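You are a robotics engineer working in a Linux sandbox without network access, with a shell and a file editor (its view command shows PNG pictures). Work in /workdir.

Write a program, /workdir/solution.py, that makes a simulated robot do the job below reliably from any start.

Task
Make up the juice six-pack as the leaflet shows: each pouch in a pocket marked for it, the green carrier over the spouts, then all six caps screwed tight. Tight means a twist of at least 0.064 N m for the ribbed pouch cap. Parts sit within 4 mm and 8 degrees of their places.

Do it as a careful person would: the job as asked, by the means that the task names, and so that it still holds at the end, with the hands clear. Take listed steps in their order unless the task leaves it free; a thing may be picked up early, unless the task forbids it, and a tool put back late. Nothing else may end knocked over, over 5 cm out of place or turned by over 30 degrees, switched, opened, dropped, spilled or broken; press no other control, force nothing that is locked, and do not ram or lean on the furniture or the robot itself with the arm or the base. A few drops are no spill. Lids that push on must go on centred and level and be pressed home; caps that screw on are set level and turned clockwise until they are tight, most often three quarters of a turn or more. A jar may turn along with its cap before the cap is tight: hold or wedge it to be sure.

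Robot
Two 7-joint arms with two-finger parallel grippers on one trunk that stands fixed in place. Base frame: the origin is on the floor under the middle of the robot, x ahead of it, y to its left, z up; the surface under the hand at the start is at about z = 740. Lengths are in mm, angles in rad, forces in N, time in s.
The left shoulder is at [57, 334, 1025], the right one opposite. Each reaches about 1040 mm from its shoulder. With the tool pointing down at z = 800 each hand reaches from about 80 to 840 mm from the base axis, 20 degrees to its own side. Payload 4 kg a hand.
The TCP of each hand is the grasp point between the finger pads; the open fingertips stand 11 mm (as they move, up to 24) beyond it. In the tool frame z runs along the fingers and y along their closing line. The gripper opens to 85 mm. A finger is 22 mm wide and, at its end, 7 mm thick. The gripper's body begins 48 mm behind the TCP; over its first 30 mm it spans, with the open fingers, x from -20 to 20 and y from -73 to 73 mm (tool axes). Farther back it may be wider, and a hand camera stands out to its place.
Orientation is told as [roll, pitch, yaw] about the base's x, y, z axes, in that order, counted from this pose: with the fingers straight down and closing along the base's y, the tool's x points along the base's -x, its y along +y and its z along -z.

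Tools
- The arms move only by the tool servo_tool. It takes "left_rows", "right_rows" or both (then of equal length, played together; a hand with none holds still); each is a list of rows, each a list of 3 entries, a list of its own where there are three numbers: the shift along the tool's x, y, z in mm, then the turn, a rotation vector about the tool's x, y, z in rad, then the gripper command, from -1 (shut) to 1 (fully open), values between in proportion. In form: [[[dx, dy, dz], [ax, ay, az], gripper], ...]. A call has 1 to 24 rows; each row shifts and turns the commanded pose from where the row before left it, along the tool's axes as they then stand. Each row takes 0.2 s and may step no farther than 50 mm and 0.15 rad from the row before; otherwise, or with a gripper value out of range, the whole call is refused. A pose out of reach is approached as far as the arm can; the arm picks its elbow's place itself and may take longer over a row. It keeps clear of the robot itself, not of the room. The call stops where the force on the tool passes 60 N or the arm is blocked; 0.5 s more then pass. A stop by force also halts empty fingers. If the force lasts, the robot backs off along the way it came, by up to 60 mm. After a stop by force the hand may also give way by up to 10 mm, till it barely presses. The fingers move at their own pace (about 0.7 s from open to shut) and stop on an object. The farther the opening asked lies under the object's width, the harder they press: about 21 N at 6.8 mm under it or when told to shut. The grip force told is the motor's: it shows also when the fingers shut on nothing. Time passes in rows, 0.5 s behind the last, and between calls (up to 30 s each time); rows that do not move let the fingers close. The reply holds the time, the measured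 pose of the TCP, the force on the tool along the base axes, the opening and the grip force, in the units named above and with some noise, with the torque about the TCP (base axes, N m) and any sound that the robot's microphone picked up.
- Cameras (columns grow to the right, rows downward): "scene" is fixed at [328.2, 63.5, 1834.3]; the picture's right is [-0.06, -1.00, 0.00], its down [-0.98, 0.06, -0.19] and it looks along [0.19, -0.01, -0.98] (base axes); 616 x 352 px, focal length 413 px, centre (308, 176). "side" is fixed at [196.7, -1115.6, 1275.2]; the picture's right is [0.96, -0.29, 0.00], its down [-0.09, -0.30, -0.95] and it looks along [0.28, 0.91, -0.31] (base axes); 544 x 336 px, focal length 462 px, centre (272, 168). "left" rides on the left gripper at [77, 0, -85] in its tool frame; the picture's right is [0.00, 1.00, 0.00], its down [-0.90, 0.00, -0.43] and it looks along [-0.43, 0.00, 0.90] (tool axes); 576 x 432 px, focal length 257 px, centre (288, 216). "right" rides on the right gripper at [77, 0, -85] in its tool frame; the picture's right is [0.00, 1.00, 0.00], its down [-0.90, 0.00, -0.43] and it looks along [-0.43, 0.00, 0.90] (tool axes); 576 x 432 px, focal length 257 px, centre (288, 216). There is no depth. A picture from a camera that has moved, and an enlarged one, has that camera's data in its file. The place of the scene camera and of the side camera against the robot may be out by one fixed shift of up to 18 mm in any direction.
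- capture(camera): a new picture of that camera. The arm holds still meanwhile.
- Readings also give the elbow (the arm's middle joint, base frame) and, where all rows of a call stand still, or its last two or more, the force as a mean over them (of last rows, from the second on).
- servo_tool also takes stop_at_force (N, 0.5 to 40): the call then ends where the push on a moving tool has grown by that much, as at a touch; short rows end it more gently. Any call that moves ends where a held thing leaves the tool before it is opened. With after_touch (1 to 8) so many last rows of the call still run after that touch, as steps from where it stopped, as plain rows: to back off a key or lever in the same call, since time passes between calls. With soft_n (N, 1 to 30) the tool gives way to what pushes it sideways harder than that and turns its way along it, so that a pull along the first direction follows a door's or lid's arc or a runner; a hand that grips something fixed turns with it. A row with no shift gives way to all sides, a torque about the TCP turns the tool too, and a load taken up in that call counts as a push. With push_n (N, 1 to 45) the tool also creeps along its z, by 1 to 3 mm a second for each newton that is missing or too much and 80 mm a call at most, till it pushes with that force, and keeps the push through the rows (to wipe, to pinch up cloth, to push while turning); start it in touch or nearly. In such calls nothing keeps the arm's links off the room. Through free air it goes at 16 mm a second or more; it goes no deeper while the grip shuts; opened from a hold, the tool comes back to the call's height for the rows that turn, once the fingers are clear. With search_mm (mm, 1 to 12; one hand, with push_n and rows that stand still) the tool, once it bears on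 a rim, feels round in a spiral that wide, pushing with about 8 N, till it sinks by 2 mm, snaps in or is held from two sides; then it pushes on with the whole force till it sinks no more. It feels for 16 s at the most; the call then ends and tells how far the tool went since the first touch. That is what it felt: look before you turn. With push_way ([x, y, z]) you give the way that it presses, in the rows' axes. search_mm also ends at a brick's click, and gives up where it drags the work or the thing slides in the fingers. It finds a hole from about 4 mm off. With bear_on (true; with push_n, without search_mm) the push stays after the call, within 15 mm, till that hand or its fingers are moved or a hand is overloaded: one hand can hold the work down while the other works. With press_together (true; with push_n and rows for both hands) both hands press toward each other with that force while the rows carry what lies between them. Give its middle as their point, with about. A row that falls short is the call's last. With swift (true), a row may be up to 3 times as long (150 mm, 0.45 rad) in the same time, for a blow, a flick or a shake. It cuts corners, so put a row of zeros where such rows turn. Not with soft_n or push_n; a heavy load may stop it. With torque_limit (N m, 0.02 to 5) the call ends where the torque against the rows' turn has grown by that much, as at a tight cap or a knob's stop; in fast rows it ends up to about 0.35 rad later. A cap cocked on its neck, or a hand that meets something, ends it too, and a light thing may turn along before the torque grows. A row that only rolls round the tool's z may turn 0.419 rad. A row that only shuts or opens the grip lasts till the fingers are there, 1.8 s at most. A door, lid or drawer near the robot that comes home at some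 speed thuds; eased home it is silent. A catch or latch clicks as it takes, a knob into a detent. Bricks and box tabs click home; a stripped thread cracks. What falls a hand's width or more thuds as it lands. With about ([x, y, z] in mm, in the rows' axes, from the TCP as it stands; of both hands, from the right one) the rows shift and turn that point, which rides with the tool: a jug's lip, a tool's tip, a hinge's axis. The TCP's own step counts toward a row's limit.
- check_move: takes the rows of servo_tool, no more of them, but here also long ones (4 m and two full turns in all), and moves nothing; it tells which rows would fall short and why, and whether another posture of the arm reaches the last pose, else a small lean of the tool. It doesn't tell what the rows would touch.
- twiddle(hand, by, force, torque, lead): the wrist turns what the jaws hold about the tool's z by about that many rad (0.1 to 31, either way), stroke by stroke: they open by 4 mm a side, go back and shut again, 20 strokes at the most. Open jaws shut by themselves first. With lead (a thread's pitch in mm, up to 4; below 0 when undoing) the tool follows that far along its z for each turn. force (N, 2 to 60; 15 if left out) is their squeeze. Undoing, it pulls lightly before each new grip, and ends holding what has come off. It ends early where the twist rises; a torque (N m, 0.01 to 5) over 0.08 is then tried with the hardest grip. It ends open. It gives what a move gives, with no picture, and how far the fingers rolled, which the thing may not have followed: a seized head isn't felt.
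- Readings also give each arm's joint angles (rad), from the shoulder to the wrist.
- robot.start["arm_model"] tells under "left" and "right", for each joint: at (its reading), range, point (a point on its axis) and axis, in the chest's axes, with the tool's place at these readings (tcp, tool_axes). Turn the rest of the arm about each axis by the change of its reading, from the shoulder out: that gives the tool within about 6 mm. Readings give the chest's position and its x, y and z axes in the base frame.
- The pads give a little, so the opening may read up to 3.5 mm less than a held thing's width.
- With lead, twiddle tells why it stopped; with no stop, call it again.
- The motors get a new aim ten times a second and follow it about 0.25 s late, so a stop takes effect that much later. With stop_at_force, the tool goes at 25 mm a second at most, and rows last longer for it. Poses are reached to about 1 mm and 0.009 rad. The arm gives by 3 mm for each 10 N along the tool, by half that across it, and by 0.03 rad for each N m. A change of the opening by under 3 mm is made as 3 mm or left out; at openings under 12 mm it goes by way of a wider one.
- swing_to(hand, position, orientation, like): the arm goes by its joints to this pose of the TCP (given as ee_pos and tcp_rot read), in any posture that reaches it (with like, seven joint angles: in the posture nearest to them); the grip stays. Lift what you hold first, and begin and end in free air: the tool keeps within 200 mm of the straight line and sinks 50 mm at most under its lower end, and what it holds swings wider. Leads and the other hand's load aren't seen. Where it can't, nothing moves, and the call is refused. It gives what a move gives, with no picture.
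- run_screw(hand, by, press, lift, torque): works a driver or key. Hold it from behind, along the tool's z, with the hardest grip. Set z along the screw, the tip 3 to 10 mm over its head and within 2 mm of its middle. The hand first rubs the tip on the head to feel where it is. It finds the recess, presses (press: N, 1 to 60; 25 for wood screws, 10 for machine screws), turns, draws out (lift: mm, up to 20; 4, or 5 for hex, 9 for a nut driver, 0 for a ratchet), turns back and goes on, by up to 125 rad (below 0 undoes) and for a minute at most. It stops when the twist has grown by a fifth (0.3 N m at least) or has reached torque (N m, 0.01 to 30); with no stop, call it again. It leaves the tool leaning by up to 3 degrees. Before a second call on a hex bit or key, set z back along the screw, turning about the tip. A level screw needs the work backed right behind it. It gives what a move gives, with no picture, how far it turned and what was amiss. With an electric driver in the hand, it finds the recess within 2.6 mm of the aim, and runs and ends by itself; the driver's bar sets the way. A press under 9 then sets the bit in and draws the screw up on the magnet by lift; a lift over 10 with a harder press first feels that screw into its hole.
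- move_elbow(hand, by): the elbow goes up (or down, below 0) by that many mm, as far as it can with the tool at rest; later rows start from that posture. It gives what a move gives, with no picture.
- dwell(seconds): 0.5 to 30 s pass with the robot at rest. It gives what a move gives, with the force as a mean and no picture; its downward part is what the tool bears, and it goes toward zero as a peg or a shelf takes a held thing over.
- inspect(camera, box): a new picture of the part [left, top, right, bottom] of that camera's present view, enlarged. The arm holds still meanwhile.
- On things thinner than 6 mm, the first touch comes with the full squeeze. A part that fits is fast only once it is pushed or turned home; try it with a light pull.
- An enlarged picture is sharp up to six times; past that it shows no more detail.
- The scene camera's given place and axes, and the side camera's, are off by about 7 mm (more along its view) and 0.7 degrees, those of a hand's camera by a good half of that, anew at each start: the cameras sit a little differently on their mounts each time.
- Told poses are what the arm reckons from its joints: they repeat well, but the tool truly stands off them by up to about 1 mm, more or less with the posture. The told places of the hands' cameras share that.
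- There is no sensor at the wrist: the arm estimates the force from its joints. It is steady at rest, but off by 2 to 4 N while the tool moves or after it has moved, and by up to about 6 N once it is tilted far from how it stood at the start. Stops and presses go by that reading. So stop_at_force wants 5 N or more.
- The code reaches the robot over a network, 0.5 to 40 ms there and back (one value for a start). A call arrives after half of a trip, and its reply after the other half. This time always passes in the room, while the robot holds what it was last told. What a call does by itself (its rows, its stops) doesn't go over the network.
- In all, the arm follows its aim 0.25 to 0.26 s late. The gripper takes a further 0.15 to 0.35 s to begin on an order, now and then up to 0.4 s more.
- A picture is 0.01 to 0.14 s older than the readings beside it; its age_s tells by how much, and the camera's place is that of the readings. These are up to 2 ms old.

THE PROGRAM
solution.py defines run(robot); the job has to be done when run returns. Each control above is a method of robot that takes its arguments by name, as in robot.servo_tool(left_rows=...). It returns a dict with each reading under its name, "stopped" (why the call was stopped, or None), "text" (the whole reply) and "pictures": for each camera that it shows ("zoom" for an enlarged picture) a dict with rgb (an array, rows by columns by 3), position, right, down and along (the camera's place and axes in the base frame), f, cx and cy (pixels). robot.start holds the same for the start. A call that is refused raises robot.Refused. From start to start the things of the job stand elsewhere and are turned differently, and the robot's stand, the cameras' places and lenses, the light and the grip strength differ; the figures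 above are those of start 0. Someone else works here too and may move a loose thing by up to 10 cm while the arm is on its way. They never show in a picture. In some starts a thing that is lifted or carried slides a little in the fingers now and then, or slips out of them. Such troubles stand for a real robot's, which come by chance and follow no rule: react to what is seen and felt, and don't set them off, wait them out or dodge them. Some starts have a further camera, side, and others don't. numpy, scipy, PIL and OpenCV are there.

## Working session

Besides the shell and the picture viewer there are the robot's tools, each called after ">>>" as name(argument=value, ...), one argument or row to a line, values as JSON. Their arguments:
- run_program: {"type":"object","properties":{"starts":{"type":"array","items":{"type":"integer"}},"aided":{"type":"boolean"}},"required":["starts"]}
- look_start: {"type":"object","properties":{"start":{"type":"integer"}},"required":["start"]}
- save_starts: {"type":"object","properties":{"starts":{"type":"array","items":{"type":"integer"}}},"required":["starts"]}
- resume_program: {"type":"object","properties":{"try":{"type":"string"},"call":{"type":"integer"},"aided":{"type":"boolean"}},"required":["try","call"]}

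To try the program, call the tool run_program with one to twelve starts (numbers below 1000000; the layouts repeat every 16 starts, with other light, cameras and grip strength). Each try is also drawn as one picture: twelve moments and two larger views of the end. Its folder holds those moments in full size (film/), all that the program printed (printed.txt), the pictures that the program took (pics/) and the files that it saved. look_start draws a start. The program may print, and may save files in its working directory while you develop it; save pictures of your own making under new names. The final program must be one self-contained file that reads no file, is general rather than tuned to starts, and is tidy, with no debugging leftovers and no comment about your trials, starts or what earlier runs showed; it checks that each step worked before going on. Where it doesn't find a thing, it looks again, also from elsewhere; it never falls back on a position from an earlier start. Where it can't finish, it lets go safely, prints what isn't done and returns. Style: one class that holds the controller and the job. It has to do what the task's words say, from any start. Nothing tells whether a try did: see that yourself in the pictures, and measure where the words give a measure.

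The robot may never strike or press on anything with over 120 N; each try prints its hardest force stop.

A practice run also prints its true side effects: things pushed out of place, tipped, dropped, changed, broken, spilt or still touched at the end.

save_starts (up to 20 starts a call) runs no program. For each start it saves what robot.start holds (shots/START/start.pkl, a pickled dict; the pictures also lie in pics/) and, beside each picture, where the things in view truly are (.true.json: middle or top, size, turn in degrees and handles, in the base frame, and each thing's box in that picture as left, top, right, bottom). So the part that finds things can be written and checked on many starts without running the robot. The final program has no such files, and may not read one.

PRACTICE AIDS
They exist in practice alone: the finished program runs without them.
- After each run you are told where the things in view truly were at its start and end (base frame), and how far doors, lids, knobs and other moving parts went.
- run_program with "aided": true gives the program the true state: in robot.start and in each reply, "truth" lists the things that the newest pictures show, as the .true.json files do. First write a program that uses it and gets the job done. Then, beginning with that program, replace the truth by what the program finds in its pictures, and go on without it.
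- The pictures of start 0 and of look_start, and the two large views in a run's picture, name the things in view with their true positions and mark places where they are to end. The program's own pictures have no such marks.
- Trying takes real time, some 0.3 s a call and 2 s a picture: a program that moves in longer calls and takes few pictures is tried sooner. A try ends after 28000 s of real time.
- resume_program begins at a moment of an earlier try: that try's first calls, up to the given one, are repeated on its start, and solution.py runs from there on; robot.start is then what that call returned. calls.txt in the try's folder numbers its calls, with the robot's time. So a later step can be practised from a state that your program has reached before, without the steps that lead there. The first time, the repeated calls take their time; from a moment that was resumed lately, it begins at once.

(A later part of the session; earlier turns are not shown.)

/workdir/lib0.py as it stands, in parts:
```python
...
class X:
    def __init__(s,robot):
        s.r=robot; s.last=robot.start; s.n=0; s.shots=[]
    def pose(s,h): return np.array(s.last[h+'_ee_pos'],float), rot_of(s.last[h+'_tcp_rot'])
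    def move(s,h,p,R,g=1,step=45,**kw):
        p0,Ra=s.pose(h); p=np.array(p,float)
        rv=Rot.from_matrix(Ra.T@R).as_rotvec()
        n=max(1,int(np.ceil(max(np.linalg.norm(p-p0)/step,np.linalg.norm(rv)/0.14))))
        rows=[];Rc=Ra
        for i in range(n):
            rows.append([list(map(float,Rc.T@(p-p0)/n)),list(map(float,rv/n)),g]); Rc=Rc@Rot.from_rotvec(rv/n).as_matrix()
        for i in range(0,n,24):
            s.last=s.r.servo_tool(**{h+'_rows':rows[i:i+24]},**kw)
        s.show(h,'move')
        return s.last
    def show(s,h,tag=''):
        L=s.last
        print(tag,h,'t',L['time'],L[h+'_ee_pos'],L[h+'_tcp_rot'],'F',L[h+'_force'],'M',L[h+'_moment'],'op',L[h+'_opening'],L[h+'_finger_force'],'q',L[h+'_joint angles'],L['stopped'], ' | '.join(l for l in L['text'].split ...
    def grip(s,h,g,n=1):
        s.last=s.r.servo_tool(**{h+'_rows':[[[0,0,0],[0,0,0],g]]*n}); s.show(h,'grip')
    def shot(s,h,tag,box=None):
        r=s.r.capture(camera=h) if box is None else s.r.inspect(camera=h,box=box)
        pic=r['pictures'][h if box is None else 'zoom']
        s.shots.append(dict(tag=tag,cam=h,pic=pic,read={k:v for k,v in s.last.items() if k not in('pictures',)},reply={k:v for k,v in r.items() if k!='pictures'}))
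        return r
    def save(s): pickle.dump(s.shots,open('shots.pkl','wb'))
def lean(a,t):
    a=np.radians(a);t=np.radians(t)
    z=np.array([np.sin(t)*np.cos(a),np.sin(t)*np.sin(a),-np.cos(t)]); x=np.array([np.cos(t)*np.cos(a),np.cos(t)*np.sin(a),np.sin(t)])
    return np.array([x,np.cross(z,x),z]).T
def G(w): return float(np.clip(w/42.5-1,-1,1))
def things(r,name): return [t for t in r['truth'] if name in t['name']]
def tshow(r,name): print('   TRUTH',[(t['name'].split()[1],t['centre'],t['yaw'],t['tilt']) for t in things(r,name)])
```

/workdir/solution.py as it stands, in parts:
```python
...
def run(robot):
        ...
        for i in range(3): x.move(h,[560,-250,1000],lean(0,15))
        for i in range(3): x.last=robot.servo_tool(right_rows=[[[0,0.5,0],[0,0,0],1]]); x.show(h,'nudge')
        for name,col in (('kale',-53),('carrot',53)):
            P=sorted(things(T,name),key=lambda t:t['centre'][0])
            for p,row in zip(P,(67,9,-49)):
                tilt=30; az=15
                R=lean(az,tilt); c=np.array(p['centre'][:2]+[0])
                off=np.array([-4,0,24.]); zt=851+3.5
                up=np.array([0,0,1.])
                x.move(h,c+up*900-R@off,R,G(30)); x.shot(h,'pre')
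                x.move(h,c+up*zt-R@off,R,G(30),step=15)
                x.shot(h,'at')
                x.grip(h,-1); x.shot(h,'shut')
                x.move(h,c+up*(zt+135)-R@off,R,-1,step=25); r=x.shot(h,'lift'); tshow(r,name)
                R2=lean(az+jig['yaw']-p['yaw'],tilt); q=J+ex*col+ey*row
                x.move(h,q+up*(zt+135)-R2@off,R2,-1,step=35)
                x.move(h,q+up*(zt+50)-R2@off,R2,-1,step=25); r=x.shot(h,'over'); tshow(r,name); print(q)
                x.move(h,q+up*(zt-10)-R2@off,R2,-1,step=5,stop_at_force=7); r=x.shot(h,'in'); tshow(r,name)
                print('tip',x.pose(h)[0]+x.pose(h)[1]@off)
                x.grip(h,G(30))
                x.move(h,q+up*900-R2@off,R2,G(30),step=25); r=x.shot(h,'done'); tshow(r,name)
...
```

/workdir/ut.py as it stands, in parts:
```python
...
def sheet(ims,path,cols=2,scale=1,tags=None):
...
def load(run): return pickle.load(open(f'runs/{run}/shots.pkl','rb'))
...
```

>>> run_program(
  starts=[0],
  aided=true,
)

```text
start 0: the program ran to its end; ended at 107 s after 107 calls; force stops 0; side effects: none; picture: runs/004_start0/film.png
truly, at the start (base frame, mm): pouch jig middle [639.0, 88.0, 762.0], turned -83.0 degrees; uncapped kale pouch middle [585.0, -270.0, 806.0], turned -87.0 degrees; uncapped kale pouch middle [655.0, -270.0, 806.0], turned -92.0 degrees; uncapped kale pouch middle [725.0, -271.0, 806.0], turned -89.0 degrees; uncapped carrot pouch middle [585.0, -150.0, 806.0], turned -93.0 degrees; uncapped carrot pouch middle [655.0, -150.0, 806.0], turned -88.0 degrees; uncapped carrot pouch middle [725.0, -151.0, 806.0], turned -90.0 degrees; pouch carrier middle [676.0, 333.0, 761.0], turned -89.0 degrees; ribbed pouch cap middle [488.0, 54.0, 749.0], turned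 -126.0 degrees; ribbed pouch cap middle [464.0, 231.0, 749.0], turned 114.0 degrees; ribbed pouch cap middle [513.0, 319.0, 749.0], turned -79.0 degrees; ribbed pouch cap middle [392.0, 360.0, 749.0], turned -148.0 degrees; ribbed pouch cap middle [482.0, 157.0, 749.0], turned 132.0 degrees; ribbed pouch cap middle [342.0, 246.0, 749.0], turned -44.0 degrees; pouch tray middle [655.0, -210.0, 748.0], turned -90.0 degrees; cheese potato middle [523.0, -426.0, 764.0], turned 1.0 degrees
truly, at the end (base frame, mm): pouch jig middle [639.0, 88.0, 762.0], turned -83.0 degrees; uncapped kale pouch middle [700.0, 150.0, 816.0], turned -83.0 degrees; uncapped kale pouch middle [643.0, 142.0, 816.0], turned -82.0 degrees; uncapped kale pouch middle [585.0, 136.0, 816.0], turned -83.0 degrees; uncapped carrot pouch middle [583.0, -143.0, 806.0], turned -89.0 degrees; uncapped carrot pouch middle [655.0, 38.0, 816.0], turned -83.0 degrees; uncapped carrot pouch middle [597.0, 30.0, 816.0], turned -83.0 degrees; pouch carrier middle [676.0, 333.0, 761.0], turned -89.0 degrees; ribbed pouch cap middle [488.0, 54.0, 749.0], turned -126.0 degrees; ribbed pouch cap middle [464.0, 231.0, 749.0], turned 114.0 degrees; ribbed pouch cap middle [513.0, 319.0, 749.0], turned -79.0 degrees; ribbed pouch cap middle [392.0, 360.0, 749.0], turned -148.0 degrees; ribbed pouch cap middle [482.0, 157.0, 749.0], turned 132.0 degrees; ribbed pouch cap middle [342.0, 246.0, 749.0], turned -44.0 degrees; pouch tray middle [655.0, -210.0, 748.0], turned -90.0 degrees; leaflet middle [890.0, 309.0, 873.0], turned -87.0 degrees
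.3, 1.5] M [-0.13, 0.23, -0.12] op 30.4 0.0 q [0.0, 0.712, -0.456, 1.452, 0.588, 0.559, -0.438] None 
move right t 95.8 [716.9, -153.4, 876.4] [0.005, 0.525, -2.875] F [0.1, 0.3, 2.5] M [-0.01, 0.25, -0.14] op 30.4 0.0 q [0.044, 0.764, -0.375, 1.506, 0.63, 0.438, -0.496] None 
grip right t 97.1 [716.7, -153.6, 876.4] [0.002, 0.516, -2.876] F [-0.1, 0.0, 1.1] M [0.05, 0.14, -0.08] op 7.6 20.4 q [0.037, 0.768, -0.387, 1.496, 0.621, 0.457, -0.485] None 
move right t 98.9 [716.3, -154.1, 1012.6] [-0.005, 0.525, -2.887] F [0.0, 1.1, -0.5] M [-0.02, 0.17, -0.32] op 7.2 20.6 q [-0.031, 0.627, -0.524, 1.312, 0.476, 0.777, -0.328] None 
   TRUTH [('carrot', [583.0, -143.0, 806.0], -89.0, 0), ('carrot', [655.0, 38.0, 816.0], -83.0, 0), ('carrot', [725.0, -151.0, 942.0], -91.0, 1)]
move right t 101.0 [588.7, 27.1, 1011.1] [0.011, 0.526, -2.754] F [-0.6, 0.3, 0.4] M [0.1, 0.06, -0.28] op 7.2 20.5 q [0.375, 0.532, -0.464, 1.457, 0.6, 0.77, -0.688] None 
move right t 102.3 [589.2, 25.8, 926.9] [-0.009, 0.525, -2.758] F [-0.6, 0.0, 0.8] M [0.15, 0.2, -0.08] op 7.2 20.4 q [0.408, 0.616, -0.38, 1.599, 0.717, 0.546, -0.827] None 
   TRUTH [('carrot', [583.0, -143.0, 806.0], -89.0, 0), ('carrot', [655.0, 38.0, 816.0], -83.0, 0), ('carrot', [597.0, 31.0, 857.0], -84.0, 1)]
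[596.82431377  29.42345614   0.        ]
move right t 105.1 [589.4, 26.2, 886.3] [-0.004, 0.529, -2.756] F [-1.2, 1.3, 1.2] M [-0.14, -0.01, -0.29] op 7.2 21.1 q [0.473, 0.663, -0.284, 1.649, 0.784, 0.438, -0.918] stopped in row 11 (right hand): the force on the tool changed by as much as was asked; the commanded pose now lies on the row's line, as far along as the tool got stopped in row 11 (right hand): the force on the tool changed by as much as was asked; the commanded pose now lies on the row's line, as far along as the tool got
   TRUTH [('carrot', [583.0, -143.0, 806.0], -89.0, 0), ('carrot', [655.0, 38.0, 816.0], -83.0, 0), ('carrot', [597.0, 30.0, 816.0], -84.0, 0)]
tip [597.3868728   29.54557581 863.56199249]
grip right t 106.4 [589.4, 26.3, 886.3] [-0.002, 0.527, -2.756] F [-1.1, 1.7, 0.9] M [-0.18, -0.03, -0.33] op 30.4 0.0 q [0.473, 0.665, -0.284, 1.648, 0.782, 0.442, -0.918] None 
move right t 107.4 [588.7, 25.9, 922.2] [0.002, 0.52, -2.763] F [0.1, 0.5, 1.5] M [0.05, 0.24, -0.16] op 30.4 0.2 q [0.436, 0.621, -0.351, 1.599, 0.716, 0.548, -0.841] None 
   TRUTH [('carrot', [583.0, -143.0, 806.0], -89.0, 0), ('carrot', [655.0, 38.0, 816.0], -83.0, 0), ('carrot', [597.0, 30.0, 816.0], -83.0, 0)]
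```

```bash
cd /workdir; sed -e 's/ q \[[^]]*\]//' -e 's/; the commanded.*//' runs/004_start0/printed.txt | cut -c1-210 | sed -n '3,11p;12,26p;54,70p'; python3 -c "
from ut import *
S=load('004_start0')
k=[0,1,2,3,4,5,21,22,23,24,25,26]
sheet([S[i]['pic']['rgb'] for i in k],'v/a.png',4,0.6,[S[i]['tag'] for i in k])
"
```

```text
move right t 9.0 [560.6, -250.0, 1000.1] [0.002, 0.263, -3.14] F [-0.7, 0.4, 2.1] M [-0.03, 0.08, -0.13] op 85.2 0.0 None 
grip right t 9.7 [560.4, -250.1, 1000.3] [0.002, 0.263, -3.138] F [-0.8, 0.5, 2.2] M [-0.03, 0.05, -0.16] op 85.2 0.0 None 
grip right t 10.4 [560.5, -250.1, 1000.2] [0.002, 0.263, -3.138] F [-0.9, 0.7, 2.1] M [-0.06, 0.03, -0.17] op 85.2 0.0 None 
move right t 11.1 [560.5, -250.1, 1000.2] [0.002, 0.263, -3.138] F [-0.8, 0.6, 2.2] M [-0.06, 0.05, -0.17] op 85.2 0.0 None 
move right t 11.8 [559.3, -249.8, 1000.1] [0.002, 0.263, 3.136] F [0.0, -0.2, 1.7] M [0.06, 0.03, -0.14] op 85.2 0.0 None 
move right t 12.6 [560.7, -250.5, 998.9] [-0.005, 0.257, -3.142] F [-0.3, 0.8, 1.8] M [-0.01, 0.19, 0.08] op 85.2 0.0 None 
nudge right t 13.3 [560.7, -250.6, 999.4] [-0.004, 0.258, -3.142] F [-0.4, 0.6, 1.6] M [0.0, 0.18, 0.07] op 85.2 0.0 None 
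nudge right t 14.0 [560.7, -251.7, 999.2] [-0.003, 0.258, 3.141] F [-1.1, 1.4, 1.8] M [-0.08, 0.09, -0.04] op 85.2 0.0 None 
nudge right t 14.7 [560.6, -251.5, 999.4] [-0.004, 0.258, -3.141] F [-1.1, 1.2, 1.9] M [-0.05, 0.11, -0.03] op 85.2 0.1 None 
move right t 16.4 [576.8, -272.3, 922.8] [0.0, 0.524, -2.88] F [0.0, -0.5, 0.5] M [0.1, 0.03, -0.08] op 29.6 0.0 None 
move right t 17.9 [576.4, -272.5, 877.0] [0.0, 0.522, -2.88] F [-0.8, 0.4, 2.2] M [-0.02, 0.3, -0.21] op 29.6 0.1 None 
grip right t 19.1 [576.4, -272.5, 877.1] [0.0, 0.522, -2.88] F [-0.7, 0.3, 2.2] M [0.0, 0.29, -0.23] op 8.0 20.8 None 
move right t 20.8 [576.2, -271.9, 1012.9] [0.0, 0.522, -2.88] F [0.0, 0.0, 0.6] M [0.12, 0.15, -0.1] op 7.2 21.1 None 
   TRUTH [('kale', [584.0, -269.0, 942.0], -86.0, 0), ('kale', [655.0, -270.0, 806.0], -92.0, 0), ('kale', [725.0, -271.0, 806.0], -89.0, 0)]
move right t 24.0 [692.0, 145.1, 1011.7] [0.002, 0.534, -2.815] F [-0.2, 0.4, 0.5] M [-0.01, 0.19, -0.25] op 7.2 20.6 None 
move right t 25.5 [690.3, 146.2, 927.4] [0.002, 0.517, -2.803] F [-0.5, 0.9, 0.0] M [-0.01, 0.27, -0.06] op 7.2 20.7 None 
   TRUTH [('kale', [698.0, 150.0, 856.0], -82.0, 0), ('kale', [655.0, -270.0, 806.0], -92.0, 0), ('kale', [725.0, -271.0, 806.0], -89.0, 0)]
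[699.04151696 148.77019205   0.        ]
move right t 28.4 [690.8, 146.4, 887.3] [0.002, 0.525, -2.805] F [0.8, 1.3, 2.5] M [-0.16, 0.24, -0.14] op 7.2 21.1 stopped in row 12 (right hand): the force on the tool changed by as much as was asked
   TRUTH [('kale', [699.0, 150.0, 816.0], -83.0, 1), ('kale', [655.0, -270.0, 806.0], -92.0, 0), ('kale', [725.0, -271.0, 806.0], -89.0, 0)]
tip [698.90286797 149.18440288 864.52741492]
grip right t 29.6 [690.8, 146.4, 887.1] [0.002, 0.524, -2.814] F [1.0, 0.3, 0.8] M [-0.06, 0.3, -0.13] op 30.4 0.1 None 
move right t 30.5 [690.6, 145.8, 923.0] [0.0, 0.526, -2.805] F [0.9, 1.1, 0.8] M [-0.06, 0.42, -0.31] op 30.4 0.0 None 
   TRUTH [('kale', [700.0, 150.0, 816.0], -83.0, 0), ('kale', [655.0, -270.0, 806.0], -92.0, 0), ('kale', [725.0, -271.0, 806.0], -89.0, 0)]
grip right t 61.8 [575.2, 132.2, 887.4] [-0.009, 0.52, -2.775] F [-0.6, 1.3, 0.9] M [-0.06, 0.03, -0.2] op 30.4 0.0 None 
move right t 62.7 [576.0, 131.7, 923.0] [0.002, 0.525, -2.775] F [-0.9, -0.6, 1.1] M [0.04, 0.02, -0.11] op 30.4 0.0 None 
   TRUTH [('kale', [700.0, 150.0, 816.0], -83.0, 0), ('kale', [643.0, 142.0, 816.0], -82.0, 0), ('kale', [585.0, 136.0, 816.0], -83.0, 0)]
move right t 64.7 [575.8, -153.4, 923.0] [-0.002, 0.523, -2.882] F [0.5, 0.9, 1.3] M [-0.02, 0.23, -0.23] op 30.4 0.0 None 
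move right t 66.0 [577.0, -151.3, 877.2] [0.0, 0.522, -2.88] F [-1.0, 1.5, 0.5] M [-0.12, -0.08, -0.29] op 30.4 0.1 None 
grip right t 67.4 [577.0, -151.2, 877.1] [0.0, 0.522, -2.882] F [-1.0, 1.5, 0.8] M [-0.11, 0.03, -0.26] op 7.6 20.3 None 
move right t 68.7 [576.2, -152.9, 964.0] [0.003, 0.525, -2.882] F [-0.2, 0.7, 1.5] M [-0.04, 0.18, -0.22] op 0.0 17.1 stopped in row 4 (right hand): the held thing left the tool
   TRUTH [('carrot', [583.0, -143.0, 806.0], -89.0, 0), ('carrot', [655.0, -150.0, 806.0], -88.0, 0), ('carrot', [725.0, -151.0, 806.0], -90.0, 0)]
move right t 70.6 [703.2, 40.9, 1012.0] [0.005, 0.522, -2.7] F [-0.3, -0.1, 0.2] M [0.21, 0.09, -0.09] op 0.0 16.8 None 
move right t 71.9 [705.2, 39.5, 927.5] [-0.003, 0.527, -2.707] F [-0.2, 0.5, 0.4] M [0.07, 0.03, -0.14] op 0.0 16.7 None 
   TRUTH [('carrot', [583.0, -143.0, 806.0], -89.0, 0), ('carrot', [655.0, -150.0, 806.0], -88.0, 0), ('carrot', [725.0, -151.0, 806.0], -90.0, 0)]
[711.95966736  43.56029997   0.        ]
move right t 75.1 [703.2, 41.1, 867.3] [-0.003, 0.527, -2.707] F [0.0, -0.1, 1.9] M [0.04, 0.17, -0.26] op 0.0 16.7 None 
   TRUTH [('carrot', [583.0, -143.0, 806.0], -89.0, 0), ('carrot', [655.0, -150.0, 806.0], -88.0, 0), ('carrot', [725.0, -151.0, 806.0], -90.0, 0)]
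tip [710.98229778  44.7918548  844.5446479 ]
grip right t 76.2 [703.3, 41.0, 867.1] [-0.009, 0.518, -2.709] F [0.2, -0.3, 0.1] M [0.05, 0.09, -0.29] op 30.0 0.1 None 
move right t 77.4 [704.1, 39.3, 922.9] [0.006, 0.52, -2.702] F [0.1, 0.4, 0.7] M [-0.09, 0.15, -0.16] op 30.0 0.0 None 
```

View /workdir/v/a.png

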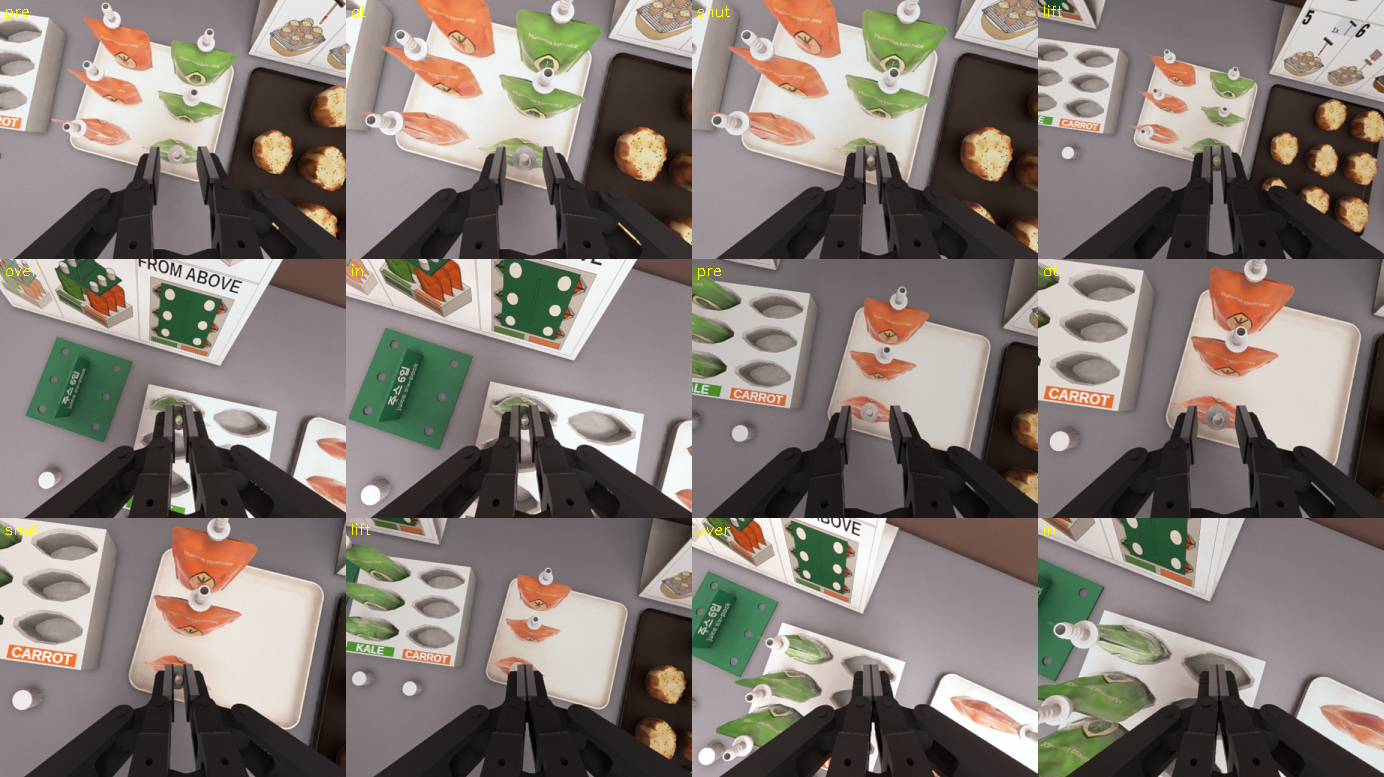

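```bash
cd /workdir; python3 - <<'E'
import re
s=open('lib0.py').read()
s=s.replace("s.shots=[]","s.shots=[]; s.cmd={h:s.pose(h) for h in('left','right')}")
s=s.replace("p0,Ra=s.pose(h); p=np.array(p,float)","p0,Ra=s.cmd[h]; p=np.array(p,float)")
s=s.replace("        s.show(h,'move')\n","        s.cmd[h]=s.pose(h) if s.last['stopped'] else (p,R)\n        s.show(h,'move')\n")
a=s.index("    def show"); b=s.index("    def grip")
s=s[:a]+'''    def show(s,h,tag=''):
        L=s.last
        print(tag,h[0],L['time'],L[h+'_ee_pos'],L[h+'_tcp_rot'],'F',L[h+'_force'],'M',L[h+'_moment'],'op',L[h+'_opening'],L[h+'_finger_force'], ' | '.join(l for l in L['text'].split('\\n') if not l.startswith(('left','right','time','chest'))).replace('; the commanded pose now lies on the row\\'s line, as far along as the tool got',''))
'''+s[b:]
s+='''
up=np.array([0,0,1.])
def frame(t):
    a=np.radians(t['yaw']); return np.array(t['centre'][:2]+[0]),np.array([np.cos(a),np.sin(a),0]),np.array([-np.sin(a),np.cos(a),0])
'''
open('lib0.py','w').write(s)
E
cat lib0.py > solution.py; cat >> solution.py <<'E'
def run(robot):
    x=X(robot); h='right'
    T=robot.capture(camera='scene')
    jig=things(T,'jig')[0]; J,ex,ey=frame(jig)
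    try:
        p=dict(centre=[583,-143,806],yaw=-89)
        tilt=20; az=15
        R=lean(az,-tilt); c=np.array(p['centre'][:2]+[0])
        R=lean(az,tilt)
        off=np.array([-3,0,24.]); zt=851+3
        x.move(h,c+up*910-R@off,R,G(30))
        x.move(h,c+up*zt-R@off,R,G(30),step=15)
        x.grip(h,-1)
        x.move(h,c+up*(zt+145)-R@off,R,-1,step=25)
        R2=lean(az+jig['yaw']-p['yaw'],tilt); q=J+ex*53+ey*67
        x.move(h,q+up*(zt+145)-R2@off,R2,-1,step=35)
        x.move(h,q+up*(zt+50)-R2@off,R2,-1,step=25)
        x.move(h,q+up*(zt+5)-R2@off,R2,-1,step=5,stop_at_force=7)
        x.grip(h,G(30))
        x.move(h,q+up*930-R2@off,R2,G(30),step=25); r=x.shot(h,'done'); tshow(r,'unc')
        x.move(h,[520,-250,1000],lean(0,10))
        h='left'
        car=things(robot.capture(camera='left'),'carrier') or things(T,'carrier'); car=car[0]; C,cx,cy=frame(car)
        x.move(h,J+up*960-[40,0,0],lean(0,20)); x.shot(h,'spouts')
        R=lean(car['yaw']+90,15); off=np.array([0,0,24.])
        x.move(h,C+up*930-R@off,R,G(35))
        x.move(h,C+up*820-R@off,R,G(35)); x.shot(h,'pre')
        x.move(h,C+up*752-R@off,R,G(35),step=15); x.grip(h,-1); x.shot(h,'shut')
        x.move(h,C+up*(752+150)-R@off,R,-1,step=25); r=x.shot(h,'lift'); tshow(r,'carrier')
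        R2=lean(jig['yaw']+90,15); q=J+ey*9
        x.move(h,q+up*(752+150)-R2@off,R2,-1,step=30); r=x.shot(h,'over'); tshow(r,'carrier'); print(q)
        x.move(h,q+up*(752+115)-R2@off,R2,-1,step=4,stop_at_force=7); r=x.shot(h,'on'); tshow(r,'carrier')
        print('tip',x.pose(h)[0]+x.pose(h)[1]@off)
        x.grip(h,G(35))
        x.move(h,q+up*(950)-R2@off,R2,G(35),step=30); r=x.shot(h,'off'); tshow(r,'carrier'); tshow(r,'unc')
    finally:
        x.save()
E
tail -2 runs/004_start0/calls.txt
```

```text
106 107.4 s servo_tool
107 107.4 s capture
```

>>> resume_program(
  try="004_start0",
  call=107,
  aided=true,
)

```text
start 0: the program ran to its end; ended at 142 s after 30 calls; force stops 0; side effects: none; picture: runs/005_start0/film.png
truly, at the start (base frame, mm): pouch jig middle [639.0, 88.0, 762.0], turned -83.0 degrees; uncapped kale pouch middle [585.0, -270.0, 806.0], turned -87.0 degrees; uncapped kale pouch middle [655.0, -270.0, 806.0], turned -92.0 degrees; uncapped kale pouch middle [725.0, -271.0, 806.0], turned -89.0 degrees; uncapped carrot pouch middle [585.0, -150.0, 806.0], turned -93.0 degrees; uncapped carrot pouch middle [655.0, -150.0, 806.0], turned -88.0 degrees; uncapped carrot pouch middle [725.0, -151.0, 806.0], turned -90.0 degrees; pouch carrier middle [676.0, 333.0, 761.0], turned -89.0 degrees; ribbed pouch cap middle [488.0, 54.0, 749.0], turned -126.0 degrees; ribbed pouch cap middle [464.0, 231.0, 749.0], turned 114.0 degrees; ribbed pouch cap middle [513.0, 319.0, 749.0], turned -79.0 degrees; ribbed pouch cap middle [392.0, 360.0, 749.0], turned -148.0 degrees; ribbed pouch cap middle [482.0, 157.0, 749.0], turned 132.0 degrees; ribbed pouch cap middle [342.0, 246.0, 749.0], turned -44.0 degrees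; pouch tray middle [655.0, -210.0, 748.0], turned -90.0 degrees; cheese potato middle [523.0, -426.0, 764.0], turned 1.0 degrees
truly, at the end (base frame, mm): pouch jig middle [639.0, 88.0, 762.0], turned -83.0 degrees; uncapped kale pouch middle [700.0, 150.0, 816.0], turned -83.0 degrees; uncapped kale pouch middle [643.0, 142.0, 816.0], turned -82.0 degrees; uncapped kale pouch middle [585.0, 136.0, 816.0], turned -83.0 degrees; uncapped carrot pouch middle [713.0, 44.0, 816.0], turned -83.0 degrees; uncapped carrot pouch middle [655.0, 38.0, 816.0], turned -83.0 degrees; uncapped carrot pouch middle [597.0, 30.0, 816.0], turned -83.0 degrees; pouch carrier middle [648.0, 89.0, 881.0], turned -83.0 degrees; ribbed pouch cap middle [488.0, 54.0, 749.0], turned -126.0 degrees; ribbed pouch cap middle [464.0, 231.0, 749.0], turned 114.0 degrees; ribbed pouch cap middle [513.0, 319.0, 749.0], turned -79.0 degrees; ribbed pouch cap middle [392.0, 360.0, 749.0], turned -148.0 degrees; ribbed pouch cap middle [482.0, 157.0, 749.0], turned 132.0 degrees; ribbed pouch cap middle [342.0, 246.0, 749.0], turned -44.0 degrees; pouch tray middle [655.0, -210.0, 748.0], turned -90.0 degrees; cheese potato middle [523.0, -426.0, 764.0], turned 1.0 degrees
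9.0 [708.3, 42.0, 887.2] [0.003, 0.353, -2.773] F [-1.8, -0.5, 6.9] M [-0.08, 0.01, -0.18] op 7.2 20.6 
grip r 120.6 [708.3, 41.8, 887.2] [0.001, 0.353, -2.775] F [-1.3, 0.3, 2.3] M [-0.07, -0.03, -0.18] op 30.4 0.1 
move r 121.7 [706.8, 42.6, 953.3] [0.001, 0.351, -2.773] F [0.1, 0.3, 0.0] M [-0.07, -0.01, -0.16] op 30.4 0.1 
   TRUTH [('kale', [700.0, 150.0, 816.0], -83.0, 0), ('kale', [643.0, 142.0, 816.0], -82.0, 0), ('kale', [585.0, 136.0, 816.0], -83.0, 0), ('carrot', [713.0, 44.0, 816.0], -83.0, 0), ('carrot', [655.0, 38.0, 816.0], -83.0, 0), ('carrot', [597.0, 30.0, 816.0], -83.0, 0)]
move r 124.6 [520.8, -249.3, 1000.5] [0.0, 0.175, -3.137] F [0.2, 0.5, 2.7] M [-0.04, 0.17, -0.09] op 85.2 0.1 
move l 127.6 [599.2, 87.9, 960.6] [0.0, 0.347, -3.142] F [0.2, -3.0, -0.9] M [0.31, -0.09, -0.01] op 85.2 0.0 
move l 129.3 [669.8, 332.6, 953.5] [0.007, 0.262, -3.121] F [0.2, -2.6, -1.2] M [0.36, -0.26, -0.16] op 35.2 0.2 
move l 130.4 [669.8, 332.9, 844.0] [0.002, 0.264, -3.121] F [-0.4, -5.1, 1.0] M [0.52, -0.04, 0.03] op 35.2 0.1 
move l 132.0 [670.1, 333.0, 775.3] [0.002, 0.262, -3.121] F [-1.2, -2.0, -1.1] M [0.03, -0.26, -0.31] op 35.2 0.1 
grip l 133.3 [669.9, 333.0, 775.6] [0.002, 0.262, -3.121] F [-0.7, -1.6, 0.0] M [-0.07, -0.17, -0.28] op 4.8 19.1 
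move l 135.1 [669.6, 332.9, 925.5] [0.002, 0.262, -3.121] F [-0.5, -2.6, -2.2] M [0.45, -0.23, -0.16] op 4.8 19.1 
   TRUTH [('carrier', [675.0, 333.0, 912.0], -89.0, 0)]
move l 137.4 [642.4, 89.0, 925.4] [-0.001, 0.262, -3.018] F [0.6, -1.6, -2.5] M [0.33, -0.01, -0.16] op 4.8 19.1 
   TRUTH [('carrier', [648.0, 90.0, 911.0], -83.0, 0)]
[647.93291536  89.09682409   0.        ]
move l 140.0 [642.9, 88.3, 895.4] [0.0, 0.263, -3.019] F [0.0, -2.1, -0.9] M [0.08, -0.18, 0.02] op 4.8 18.7 stopped in row 9 (left hand): the force on the tool changed by as much as was asked
   TRUTH [('carrier', [649.0, 89.0, 882.0], -83.0, 0)]
tip [649.09265766  89.06300054 872.22525467]
grip l 141.2 [642.1, 88.2, 895.4] [0.0, 0.263, -3.019] F [-1.1, -2.4, -1.2] M [0.19, -0.31, 0.04] op 34.8 0.0 
move l 142.3 [640.5, 88.4, 973.3] [0.0, 0.263, -3.019] F [0.9, -2.8, -1.3] M [0.33, 0.03, 0.03] op 34.8 0.0 
   TRUTH [('carrier', [648.0, 89.0, 881.0], -83.0, 0)]
   TRUTH [('kale', [700.0, 150.0, 816.0], -83.0, 0), ('kale', [643.0, 142.0, 816.0], -82.0, 0), ('kale', [585.0, 136.0, 816.0], -83.0, 0), ('carrot', [713.0, 44.0, 816.0], -83.0, 0), ('carrot', [655.0, 38.0, 816.0], -83.0, 0), ('carrot', [597.0, 30.0, 816.0], -83.0, 0)]
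```

```bash
cd /workdir; tail -1 runs/005_start0/calls.txt; python3 -c "
from ut import *
S=load('005_start0')
k=[1,2,4,5,6,7]
sheet([S[i]['pic']['rgb'] for i in k],'v/a.png',3,0.8,[S[i]['tag'] for i in k])
"
```

```text
137 142.3 s capture
```

View /workdir/v/a.png

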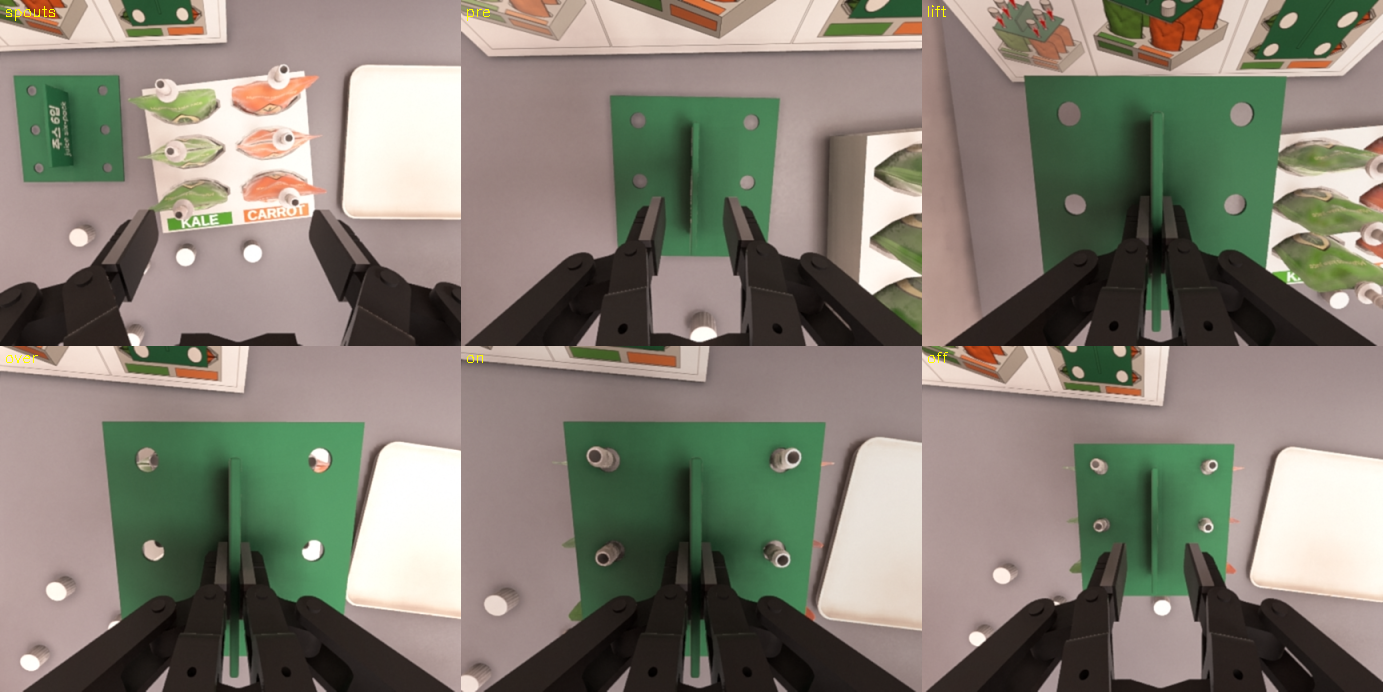

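```bash
cd /workdir; cat lib0.py > solution.py; cat >> solution.py <<'E'
def run(robot):
    x=X(robot); h='left'
    try:
        R=lean(0,0); off=np.array([0,0,23.7]); c=np.array([513,319,0.]); q=np.array([585,136,0.])
        x.move(h,c+up*950-R@off,R,G(50))
        x.move(h,c+up*790-R@off,R,G(50)); x.shot(h,'pre')
        x.move(h,c+up*745-R@off,R,G(50),step=15); x.grip(h,-1); x.shot(h,'shut')
        x.move(h,c+up*920-R@off,R,-1,step=30); r=x.shot(h,'lift'); tshow(r,'cap')
        x.move(h,q+up*920-R@off,R,-1,step=30)
        x.move(h,q+up*890-R@off,R,-1,step=10); r=x.shot(h,'over'); tshow(r,'cap')
        x.move(h,q+up*862-R@off,R,-1,step=3,stop_at_force=5); r=x.shot(h,'on'); tshow(r,'cap')
        for i in range(6):
            x.last=robot.twiddle(hand=h,by=2.0,lead=3,torque=0.08); x.show(h,'tw'); r=x.shot(h,'tw'); print([t for t in things(r,'cap') if t['centre'][2]>800]); tshow(r,'kale')
    finally:
        x.save()
E
```

```text
(no output)
```

>>> resume_program(
  try="005_start0",
  call=137,
  aided=true,
)

```text
start 0: the program ran to its end; ended at 167 s after 25 calls; force stops 0; side effects: none; picture: runs/006_start0/film.png
truly, at the start (base frame, mm): pouch jig middle [639.0, 88.0, 762.0], turned -83.0 degrees; uncapped kale pouch middle [585.0, -270.0, 806.0], turned -87.0 degrees; uncapped kale pouch middle [655.0, -270.0, 806.0], turned -92.0 degrees; uncapped kale pouch middle [725.0, -271.0, 806.0], turned -89.0 degrees; uncapped carrot pouch middle [585.0, -150.0, 806.0], turned -93.0 degrees; uncapped carrot pouch middle [655.0, -150.0, 806.0], turned -88.0 degrees; uncapped carrot pouch middle [725.0, -151.0, 806.0], turned -90.0 degrees; pouch carrier middle [676.0, 333.0, 761.0], turned -89.0 degrees; ribbed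 pouch cap middle [488.0, 54.0, 749.0], turned -126.0 degrees; ribbed pouch cap middle [464.0, 231.0, 749.0], turned 114.0 degrees; ribbed pouch cap middle [513.0, 319.0, 749.0], turned -79.0 degrees; ribbed pouch cap middle [392.0, 360.0, 749.0], turned -148.0 degrees; ribbed pouch cap middle [482.0, 157.0, 749.0], turned 132.0 degrees; ribbed pouch cap middle [342.0, 246.0, 749.0], turned -44.0 degrees; pouch tray middle [655.0, -210.0, 748.0], turned -90.0 degrees; cheese potato middle [523.0, -426.0, 764.0], turned 1.0 degrees
truly, at the end (base frame, mm): pouch jig middle [639.0, 88.0, 762.0], turned -83.0 degrees; uncapped kale pouch middle [700.0, 150.0, 816.0], turned -83.0 degrees; uncapped kale pouch middle [643.0, 142.0, 816.0], turned -82.0 degrees; uncapped kale pouch middle [585.0, 136.0, 816.0], turned -83.0 degrees; uncapped carrot pouch middle [713.0, 44.0, 816.0], turned -83.0 degrees; uncapped carrot pouch middle [655.0, 38.0, 816.0], turned -83.0 degrees; uncapped carrot pouch middle [597.0, 30.0, 816.0], turned -83.0 degrees; pouch carrier middle [648.0, 89.0, 881.0], turned -83.0 degrees; ribbed pouch cap middle [488.0, 54.0, 749.0], turned -126.0 degrees; ribbed pouch cap middle [464.0, 231.0, 749.0], turned 114.0 degrees; ribbed pouch cap middle [602.0, 333.0, 749.0], turned -80.0 degrees; ribbed pouch cap middle [392.0, 360.0, 749.0], turned -148.0 degrees; ribbed pouch cap middle [482.0, 157.0, 749.0], turned 132.0 degrees; ribbed pouch cap middle [342.0, 246.0, 749.0], turned -44.0 degrees; pouch tray middle [655.0, -210.0, 748.0], turned -90.0 degrees; cheese potato middle [523.0, -426.0, 764.0], turned 1.0 degrees
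e', [585.0, 136.0, 816.0], -83.0, 0)]
tw l 165.1 [585.2, 136.7, 901.7] [0.0, -0.003, 3.14] F [-0.1, -1.8, -2.7] M [0.28, 0.03, -0.26] op 0.0 17.4 fingers rolled: 0.0 | strokes: 0 | stopped: the jaws are shut, and hold nothing
[{'name': 'uncapped kale pouch', 'centre': [700.0, 150.0, 816.0], 'size': [88.0, 36.0, 124.0], 'yaw': -83.0, 'tilt': 0, 'foot_top_z': [754.0, 878.0]}, {'name': 'uncapped kale pouch', 'centre': [643.0, 142.0, 816.0], 'size': [88.0, 36.0, 124.0], 'yaw': -82.0, 'tilt': 0, 'foot_top_z': [754.0, 878.0]}, {'name': 'uncapped kale pouch', 'centre': [585.0, 136.0, 816.0], 'size': [88.0, 36.0, 124.0], 'yaw': -83.0, 'tilt': 0, 'foot_top_z': [754.0, 878.0]}, {'name': 'uncapped carrot pouch', 'centre': [713.0, 44.0, 816.0], 'size': [88.0, 36.0, 124.0], 'yaw': -83.0, 'tilt': 0, 'foot_top_z': [754.0, 878.0]}, {'name': 'uncapped carrot pouch', 'centre': [655.0, 38.0, 816.0], 'size': [88.0, 36.0, 124.0], 'yaw': -83.0, 'tilt': 0, 'foot_top_z': [754.0, 878.0]}, {'name': 'uncapped carrot pouch', 'centre': [597.0, 30.0, 816.0], 'size': [88.0, 36.0, 124.0], 'yaw': -83.0, 'tilt': 0, 'foot_top_z': [754.0, 878.0]}]
   TRUTH [('kale', [700.0, 150.0, 816.0], -83.0, 0), ('kale', [643.0, 142.0, 816.0], -82.0, 0), ('kale', [585.0, 136.0, 816.0], -83.0, 0)]
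tw l 167.1 [585.2, 136.7, 901.7] [0.0, -0.003, 3.14] F [-0.2, -1.8, -2.8] M [0.28, 0.02, -0.26] op 0.0 16.8 fingers rolled: 0.0 | strokes: 0 | stopped: the jaws are shut, and hold nothing
[{'name': 'uncapped kale pouch', 'centre': [700.0, 150.0, 816.0], 'size': [88.0, 36.0, 124.0], 'yaw': -83.0, 'tilt': 0, 'foot_top_z': [754.0, 878.0]}, {'name': 'uncapped kale pouch', 'centre': [643.0, 142.0, 816.0], 'size': [88.0, 36.0, 124.0], 'yaw': -82.0, 'tilt': 0, 'foot_top_z': [754.0, 878.0]}, {'name': 'uncapped kale pouch', 'centre': [585.0, 136.0, 816.0], 'size': [88.0, 36.0, 124.0], 'yaw': -83.0, 'tilt': 0, 'foot_top_z': [754.0, 878.0]}, {'name': 'uncapped carrot pouch', 'centre': [713.0, 44.0, 816.0], 'size': [88.0, 36.0, 124.0], 'yaw': -83.0, 'tilt': 0, 'foot_top_z': [754.0, 878.0]}, {'name': 'uncapped carrot pouch', 'centre': [655.0, 38.0, 816.0], 'size': [88.0, 36.0, 124.0], 'yaw': -83.0, 'tilt': 0, 'foot_top_z': [754.0, 878.0]}, {'name': 'uncapped carrot pouch', 'centre': [597.0, 30.0, 816.0], 'size': [88.0, 36.0, 124.0], 'yaw': -83.0, 'tilt': 0, 'foot_top_z': [754.0, 878.0]}]
   TRUTH [('kale', [700.0, 150.0, 816.0], -83.0, 0), ('kale', [643.0, 142.0, 816.0], -82.0, 0), ('kale', [585.0, 136.0, 816.0], -83.0, 0)]
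```

```bash
cd /workdir; cut -c1-520 runs/006_start0/printed.txt | grep -v "TRUTH.*kale" | tail -24
```

```text
move l 144.1 [513.3, 319.5, 974.5] [0.005, 0.0, 3.138] F [-0.5, -2.6, -0.8] M [0.33, -0.16, -0.15] op 50.0 0.2 
move l 145.4 [513.4, 319.5, 812.9] [0.002, -0.005, 3.14] F [-0.7, -2.7, -0.5] M [0.48, -0.16, -0.23] op 50.0 0.1 
move l 146.6 [513.3, 319.6, 769.0] [0.002, -0.004, 3.14] F [-0.3, -3.7, -2.3] M [0.47, -0.02, -0.12] op 50.0 0.0 
grip l 147.9 [513.2, 319.7, 768.8] [0.002, -0.004, 3.14] F [-0.7, -2.9, -3.1] M [0.38, -0.08, -0.06] op 0.0 16.9 
move l 149.8 [513.3, 319.5, 944.1] [0.002, -0.004, 3.14] F [-1.6, -2.2, -1.0] M [0.29, -0.29, -0.17] op 0.0 16.8 
move l 151.7 [585.9, 136.6, 943.9] [-0.002, -0.005, 3.14] F [-0.1, -3.3, -0.9] M [0.55, -0.03, -0.1] op 0.0 16.5 
move l 152.8 [585.0, 136.5, 913.3] [0.0, -0.005, 3.14] F [-0.4, -2.8, -1.1] M [0.27, -0.02, -0.12] op 0.0 17.1 
move l 154.8 [586.0, 136.7, 901.4] [0.0, -0.003, 3.14] F [1.9, -0.2, -1.1] M [0.07, 0.23, -0.2] op 0.0 17.0 stopped in row 7 (left hand): the force on the tool changed by as much as was asked
tw l 156.8 [585.2, 136.7, 901.7] [0.0, -0.003, 3.14] F [-0.2, -1.9, -2.8] M [0.29, 0.03, -0.25] op 0.0 17.5 fingers rolled: 0.0 | strokes: 0 | stopped: the jaws are shut, and hold nothing
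[{'name': 'uncapped kale pouch', 'centre': [700.0, 150.0, 816.0], 'size': [88.0, 36.0, 124.0], 'yaw': -83.0, 'tilt': 0, 'foot_top_z': [754.0, 878.0]}, {'name': 'uncapped kale pouch', 'centre': [643.0, 142.0, 816.0], 'size': [88.0, 36.0, 124.0], 'yaw': -82.0, 'tilt': 0, 'foot_top_z': [754.0, 878.0]}, {'name': 'uncapped kale pouch', 'centre': [585.0, 136.0, 816.0], 'size': [88.0, 36.0, 124.0], 'yaw': -83.0, 'tilt': 0, 'foot_top_z': [754.0, 878.0]}, {'name': 'uncapped carrot pouch', 'centre': [713.0, 44.0, 816.0], 'si
tw l 158.9 [585.2, 136.7, 901.7] [0.0, -0.003, 3.14] F [-0.1, -1.9, -2.9] M [0.29, 0.03, -0.26] op 0.0 16.9 fingers rolled: 0.0 | strokes: 0 | stopped: the jaws are shut, and hold nothing
[{'name': 'uncapped kale pouch', 'centre': [700.0, 150.0, 816.0], 'size': [88.0, 36.0, 124.0], 'yaw': -83.0, 'tilt': 0, 'foot_top_z': [754.0, 878.0]}, {'name': 'uncapped kale pouch', 'centre': [643.0, 142.0, 816.0], 'size': [88.0, 36.0, 124.0], 'yaw': -82.0, 'tilt': 0, 'foot_top_z': [754.0, 878.0]}, {'name': 'uncapped kale pouch', 'centre': [585.0, 136.0, 816.0], 'size': [88.0, 36.0, 124.0], 'yaw': -83.0, 'tilt': 0, 'foot_top_z': [754.0, 878.0]}, {'name': 'uncapped carrot pouch', 'centre': [713.0, 44.0, 816.0], 'si
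tw l 160.9 [585.2, 136.7, 901.7] [0.0, -0.003, 3.14] F [-0.1, -1.9, -2.8] M [0.29, 0.04, -0.26] op 0.0 16.9 fingers rolled: 0.0 | strokes: 0 | stopped: the jaws are shut, and hold nothing
[{'name': 'uncapped kale pouch', 'centre': [700.0, 150.0, 816.0], 'size': [88.0, 36.0, 124.0], 'yaw': -83.0, 'tilt': 0, 'foot_top_z': [754.0, 878.0]}, {'name': 'uncapped kale pouch', 'centre': [643.0, 142.0, 816.0], 'size': [88.0, 36.0, 124.0], 'yaw': -82.0, 'tilt': 0, 'foot_top_z': [754.0, 878.0]}, {'name': 'uncapped kale pouch', 'centre': [585.0, 136.0, 816.0], 'size': [88.0, 36.0, 124.0], 'yaw': -83.0, 'tilt': 0, 'foot_top_z': [754.0, 878.0]}, {'name': 'uncapped carrot pouch', 'centre': [713.0, 44.0, 816.0], 'si
tw l 163.0 [585.2, 136.7, 901.7] [0.0, -0.003, 3.14] F [-0.1, -1.8, -2.7] M [0.28, 0.03, -0.26] op 0.0 17.3 fingers rolled: 0.0 | strokes: 0 | stopped: the jaws are shut, and hold nothing
[{'name': 'uncapped kale pouch', 'centre': [700.0, 150.0, 816.0], 'size': [88.0, 36.0, 124.0], 'yaw': -83.0, 'tilt': 0, 'foot_top_z': [754.0, 878.0]}, {'name': 'uncapped kale pouch', 'centre': [643.0, 142.0, 816.0], 'size': [88.0, 36.0, 124.0], 'yaw': -82.0, 'tilt': 0, 'foot_top_z': [754.0, 878.0]}, {'name': 'uncapped kale pouch', 'centre': [585.0, 136.0, 816.0], 'size': [88.0, 36.0, 124.0], 'yaw': -83.0, 'tilt': 0, 'foot_top_z': [754.0, 878.0]}, {'name': 'uncapped carrot pouch', 'centre': [713.0, 44.0, 816.0], 'si
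tw l 165.1 [585.2, 136.7, 901.7] [0.0, -0.003, 3.14] F [-0.1, -1.8, -2.7] M [0.28, 0.03, -0.26] op 0.0 17.4 fingers rolled: 0.0 | strokes: 0 | stopped: the jaws are shut, and hold nothing
[{'name': 'uncapped kale pouch', 'centre': [700.0, 150.0, 816.0], 'size': [88.0, 36.0, 124.0], 'yaw': -83.0, 'tilt': 0, 'foot_top_z': [754.0, 878.0]}, {'name': 'uncapped kale pouch', 'centre': [643.0, 142.0, 816.0], 'size': [88.0, 36.0, 124.0], 'yaw': -82.0, 'tilt': 0, 'foot_top_z': [754.0, 878.0]}, {'name': 'uncapped kale pouch', 'centre': [585.0, 136.0, 816.0], 'size': [88.0, 36.0, 124.0], 'yaw': -83.0, 'tilt': 0, 'foot_top_z': [754.0, 878.0]}, {'name': 'uncapped carrot pouch', 'centre': [713.0, 44.0, 816.0], 'si
tw l 167.1 [585.2, 136.7, 901.7] [0.0, -0.003, 3.14] F [-0.2, -1.8, -2.8] M [0.28, 0.02, -0.26] op 0.0 16.8 fingers rolled: 0.0 | strokes: 0 | stopped: the jaws are shut, and hold nothing
[{'name': 'uncapped kale pouch', 'centre': [700.0, 150.0, 816.0], 'size': [88.0, 36.0, 124.0], 'yaw': -83.0, 'tilt': 0, 'foot_top_z': [754.0, 878.0]}, {'name': 'uncapped kale pouch', 'centre': [643.0, 142.0, 816.0], 'size': [88.0, 36.0, 124.0], 'yaw': -82.0, 'tilt': 0, 'foot_top_z': [754.0, 878.0]}, {'name': 'uncapped kale pouch', 'centre': [585.0, 136.0, 816.0], 'size': [88.0, 36.0, 124.0], 'yaw': -83.0, 'tilt': 0, 'foot_top_z': [754.0, 878.0]}, {'name': 'uncapped carrot pouch', 'centre': [713.0, 44.0, 816.0], 'si
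```

```bash
cd /workdir; cat >> lib0.py <<'E'
import builtins
def print(*a):
    with open('log.txt','a') as f: builtins.print(*a,file=f)
def capz(r): print('   CAP',[(t['centre'],t['yaw'],t['tilt'],t['foot_top_z'],{k:v for k,v in t.items() if k not in('name','centre','yaw','tilt','foot_top_z','size')}) for t in things(r,'ribbed') if t['centre'][2]>800], [(t['centre'][:2],t['yaw']) for t in things(r,'unc')+things(r,'jig')])
E
cat lib0.py > solution.py; cat >> solution.py <<'E'
def run(robot):
    x=X(robot); h='left'
    try:
        R=lean(0,0); off=np.array([0,0,23.7]); c=np.array([464,231,0.]); q=np.array([585,136,0.])
        x.move(h,c+up*950-R@off,R,G(50))
        x.move(h,c+up*790-R@off,R,G(50)); r=x.shot(h,'pre')
        c=np.array(min(things(r,'ribbed'),key=lambda t:np.hypot(*(t['centre'][:2]-c[:2])))['centre'][:2]+[0])
        x.move(h,c+up*790-R@off,R,G(50))
        x.move(h,c+up*745-R@off,R,G(50),step=15); x.grip(h,-1); x.shot(h,'shut')
        x.move(h,c+up*920-R@off,R,-1,step=30); r=x.shot(h,'lift'); capz(r)
        x.move(h,q+up*920-R@off,R,-1,step=30)
        x.move(h,q+up*890-R@off,R,-1,step=10); r=x.shot(h,'over'); capz(r)
        x.move(h,q+up*862-R@off,R,-1,step=3,stop_at_force=5); r=x.shot(h,'on'); capz(r)
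        for i in range(7):
            x.last=robot.twiddle(hand=h,by=2.0,lead=3,torque=0.08); x.show(h,'tw'); r=x.shot(h,'tw'); capz(r)
    finally:
        x.save()
E
```

```text
(no output)
```

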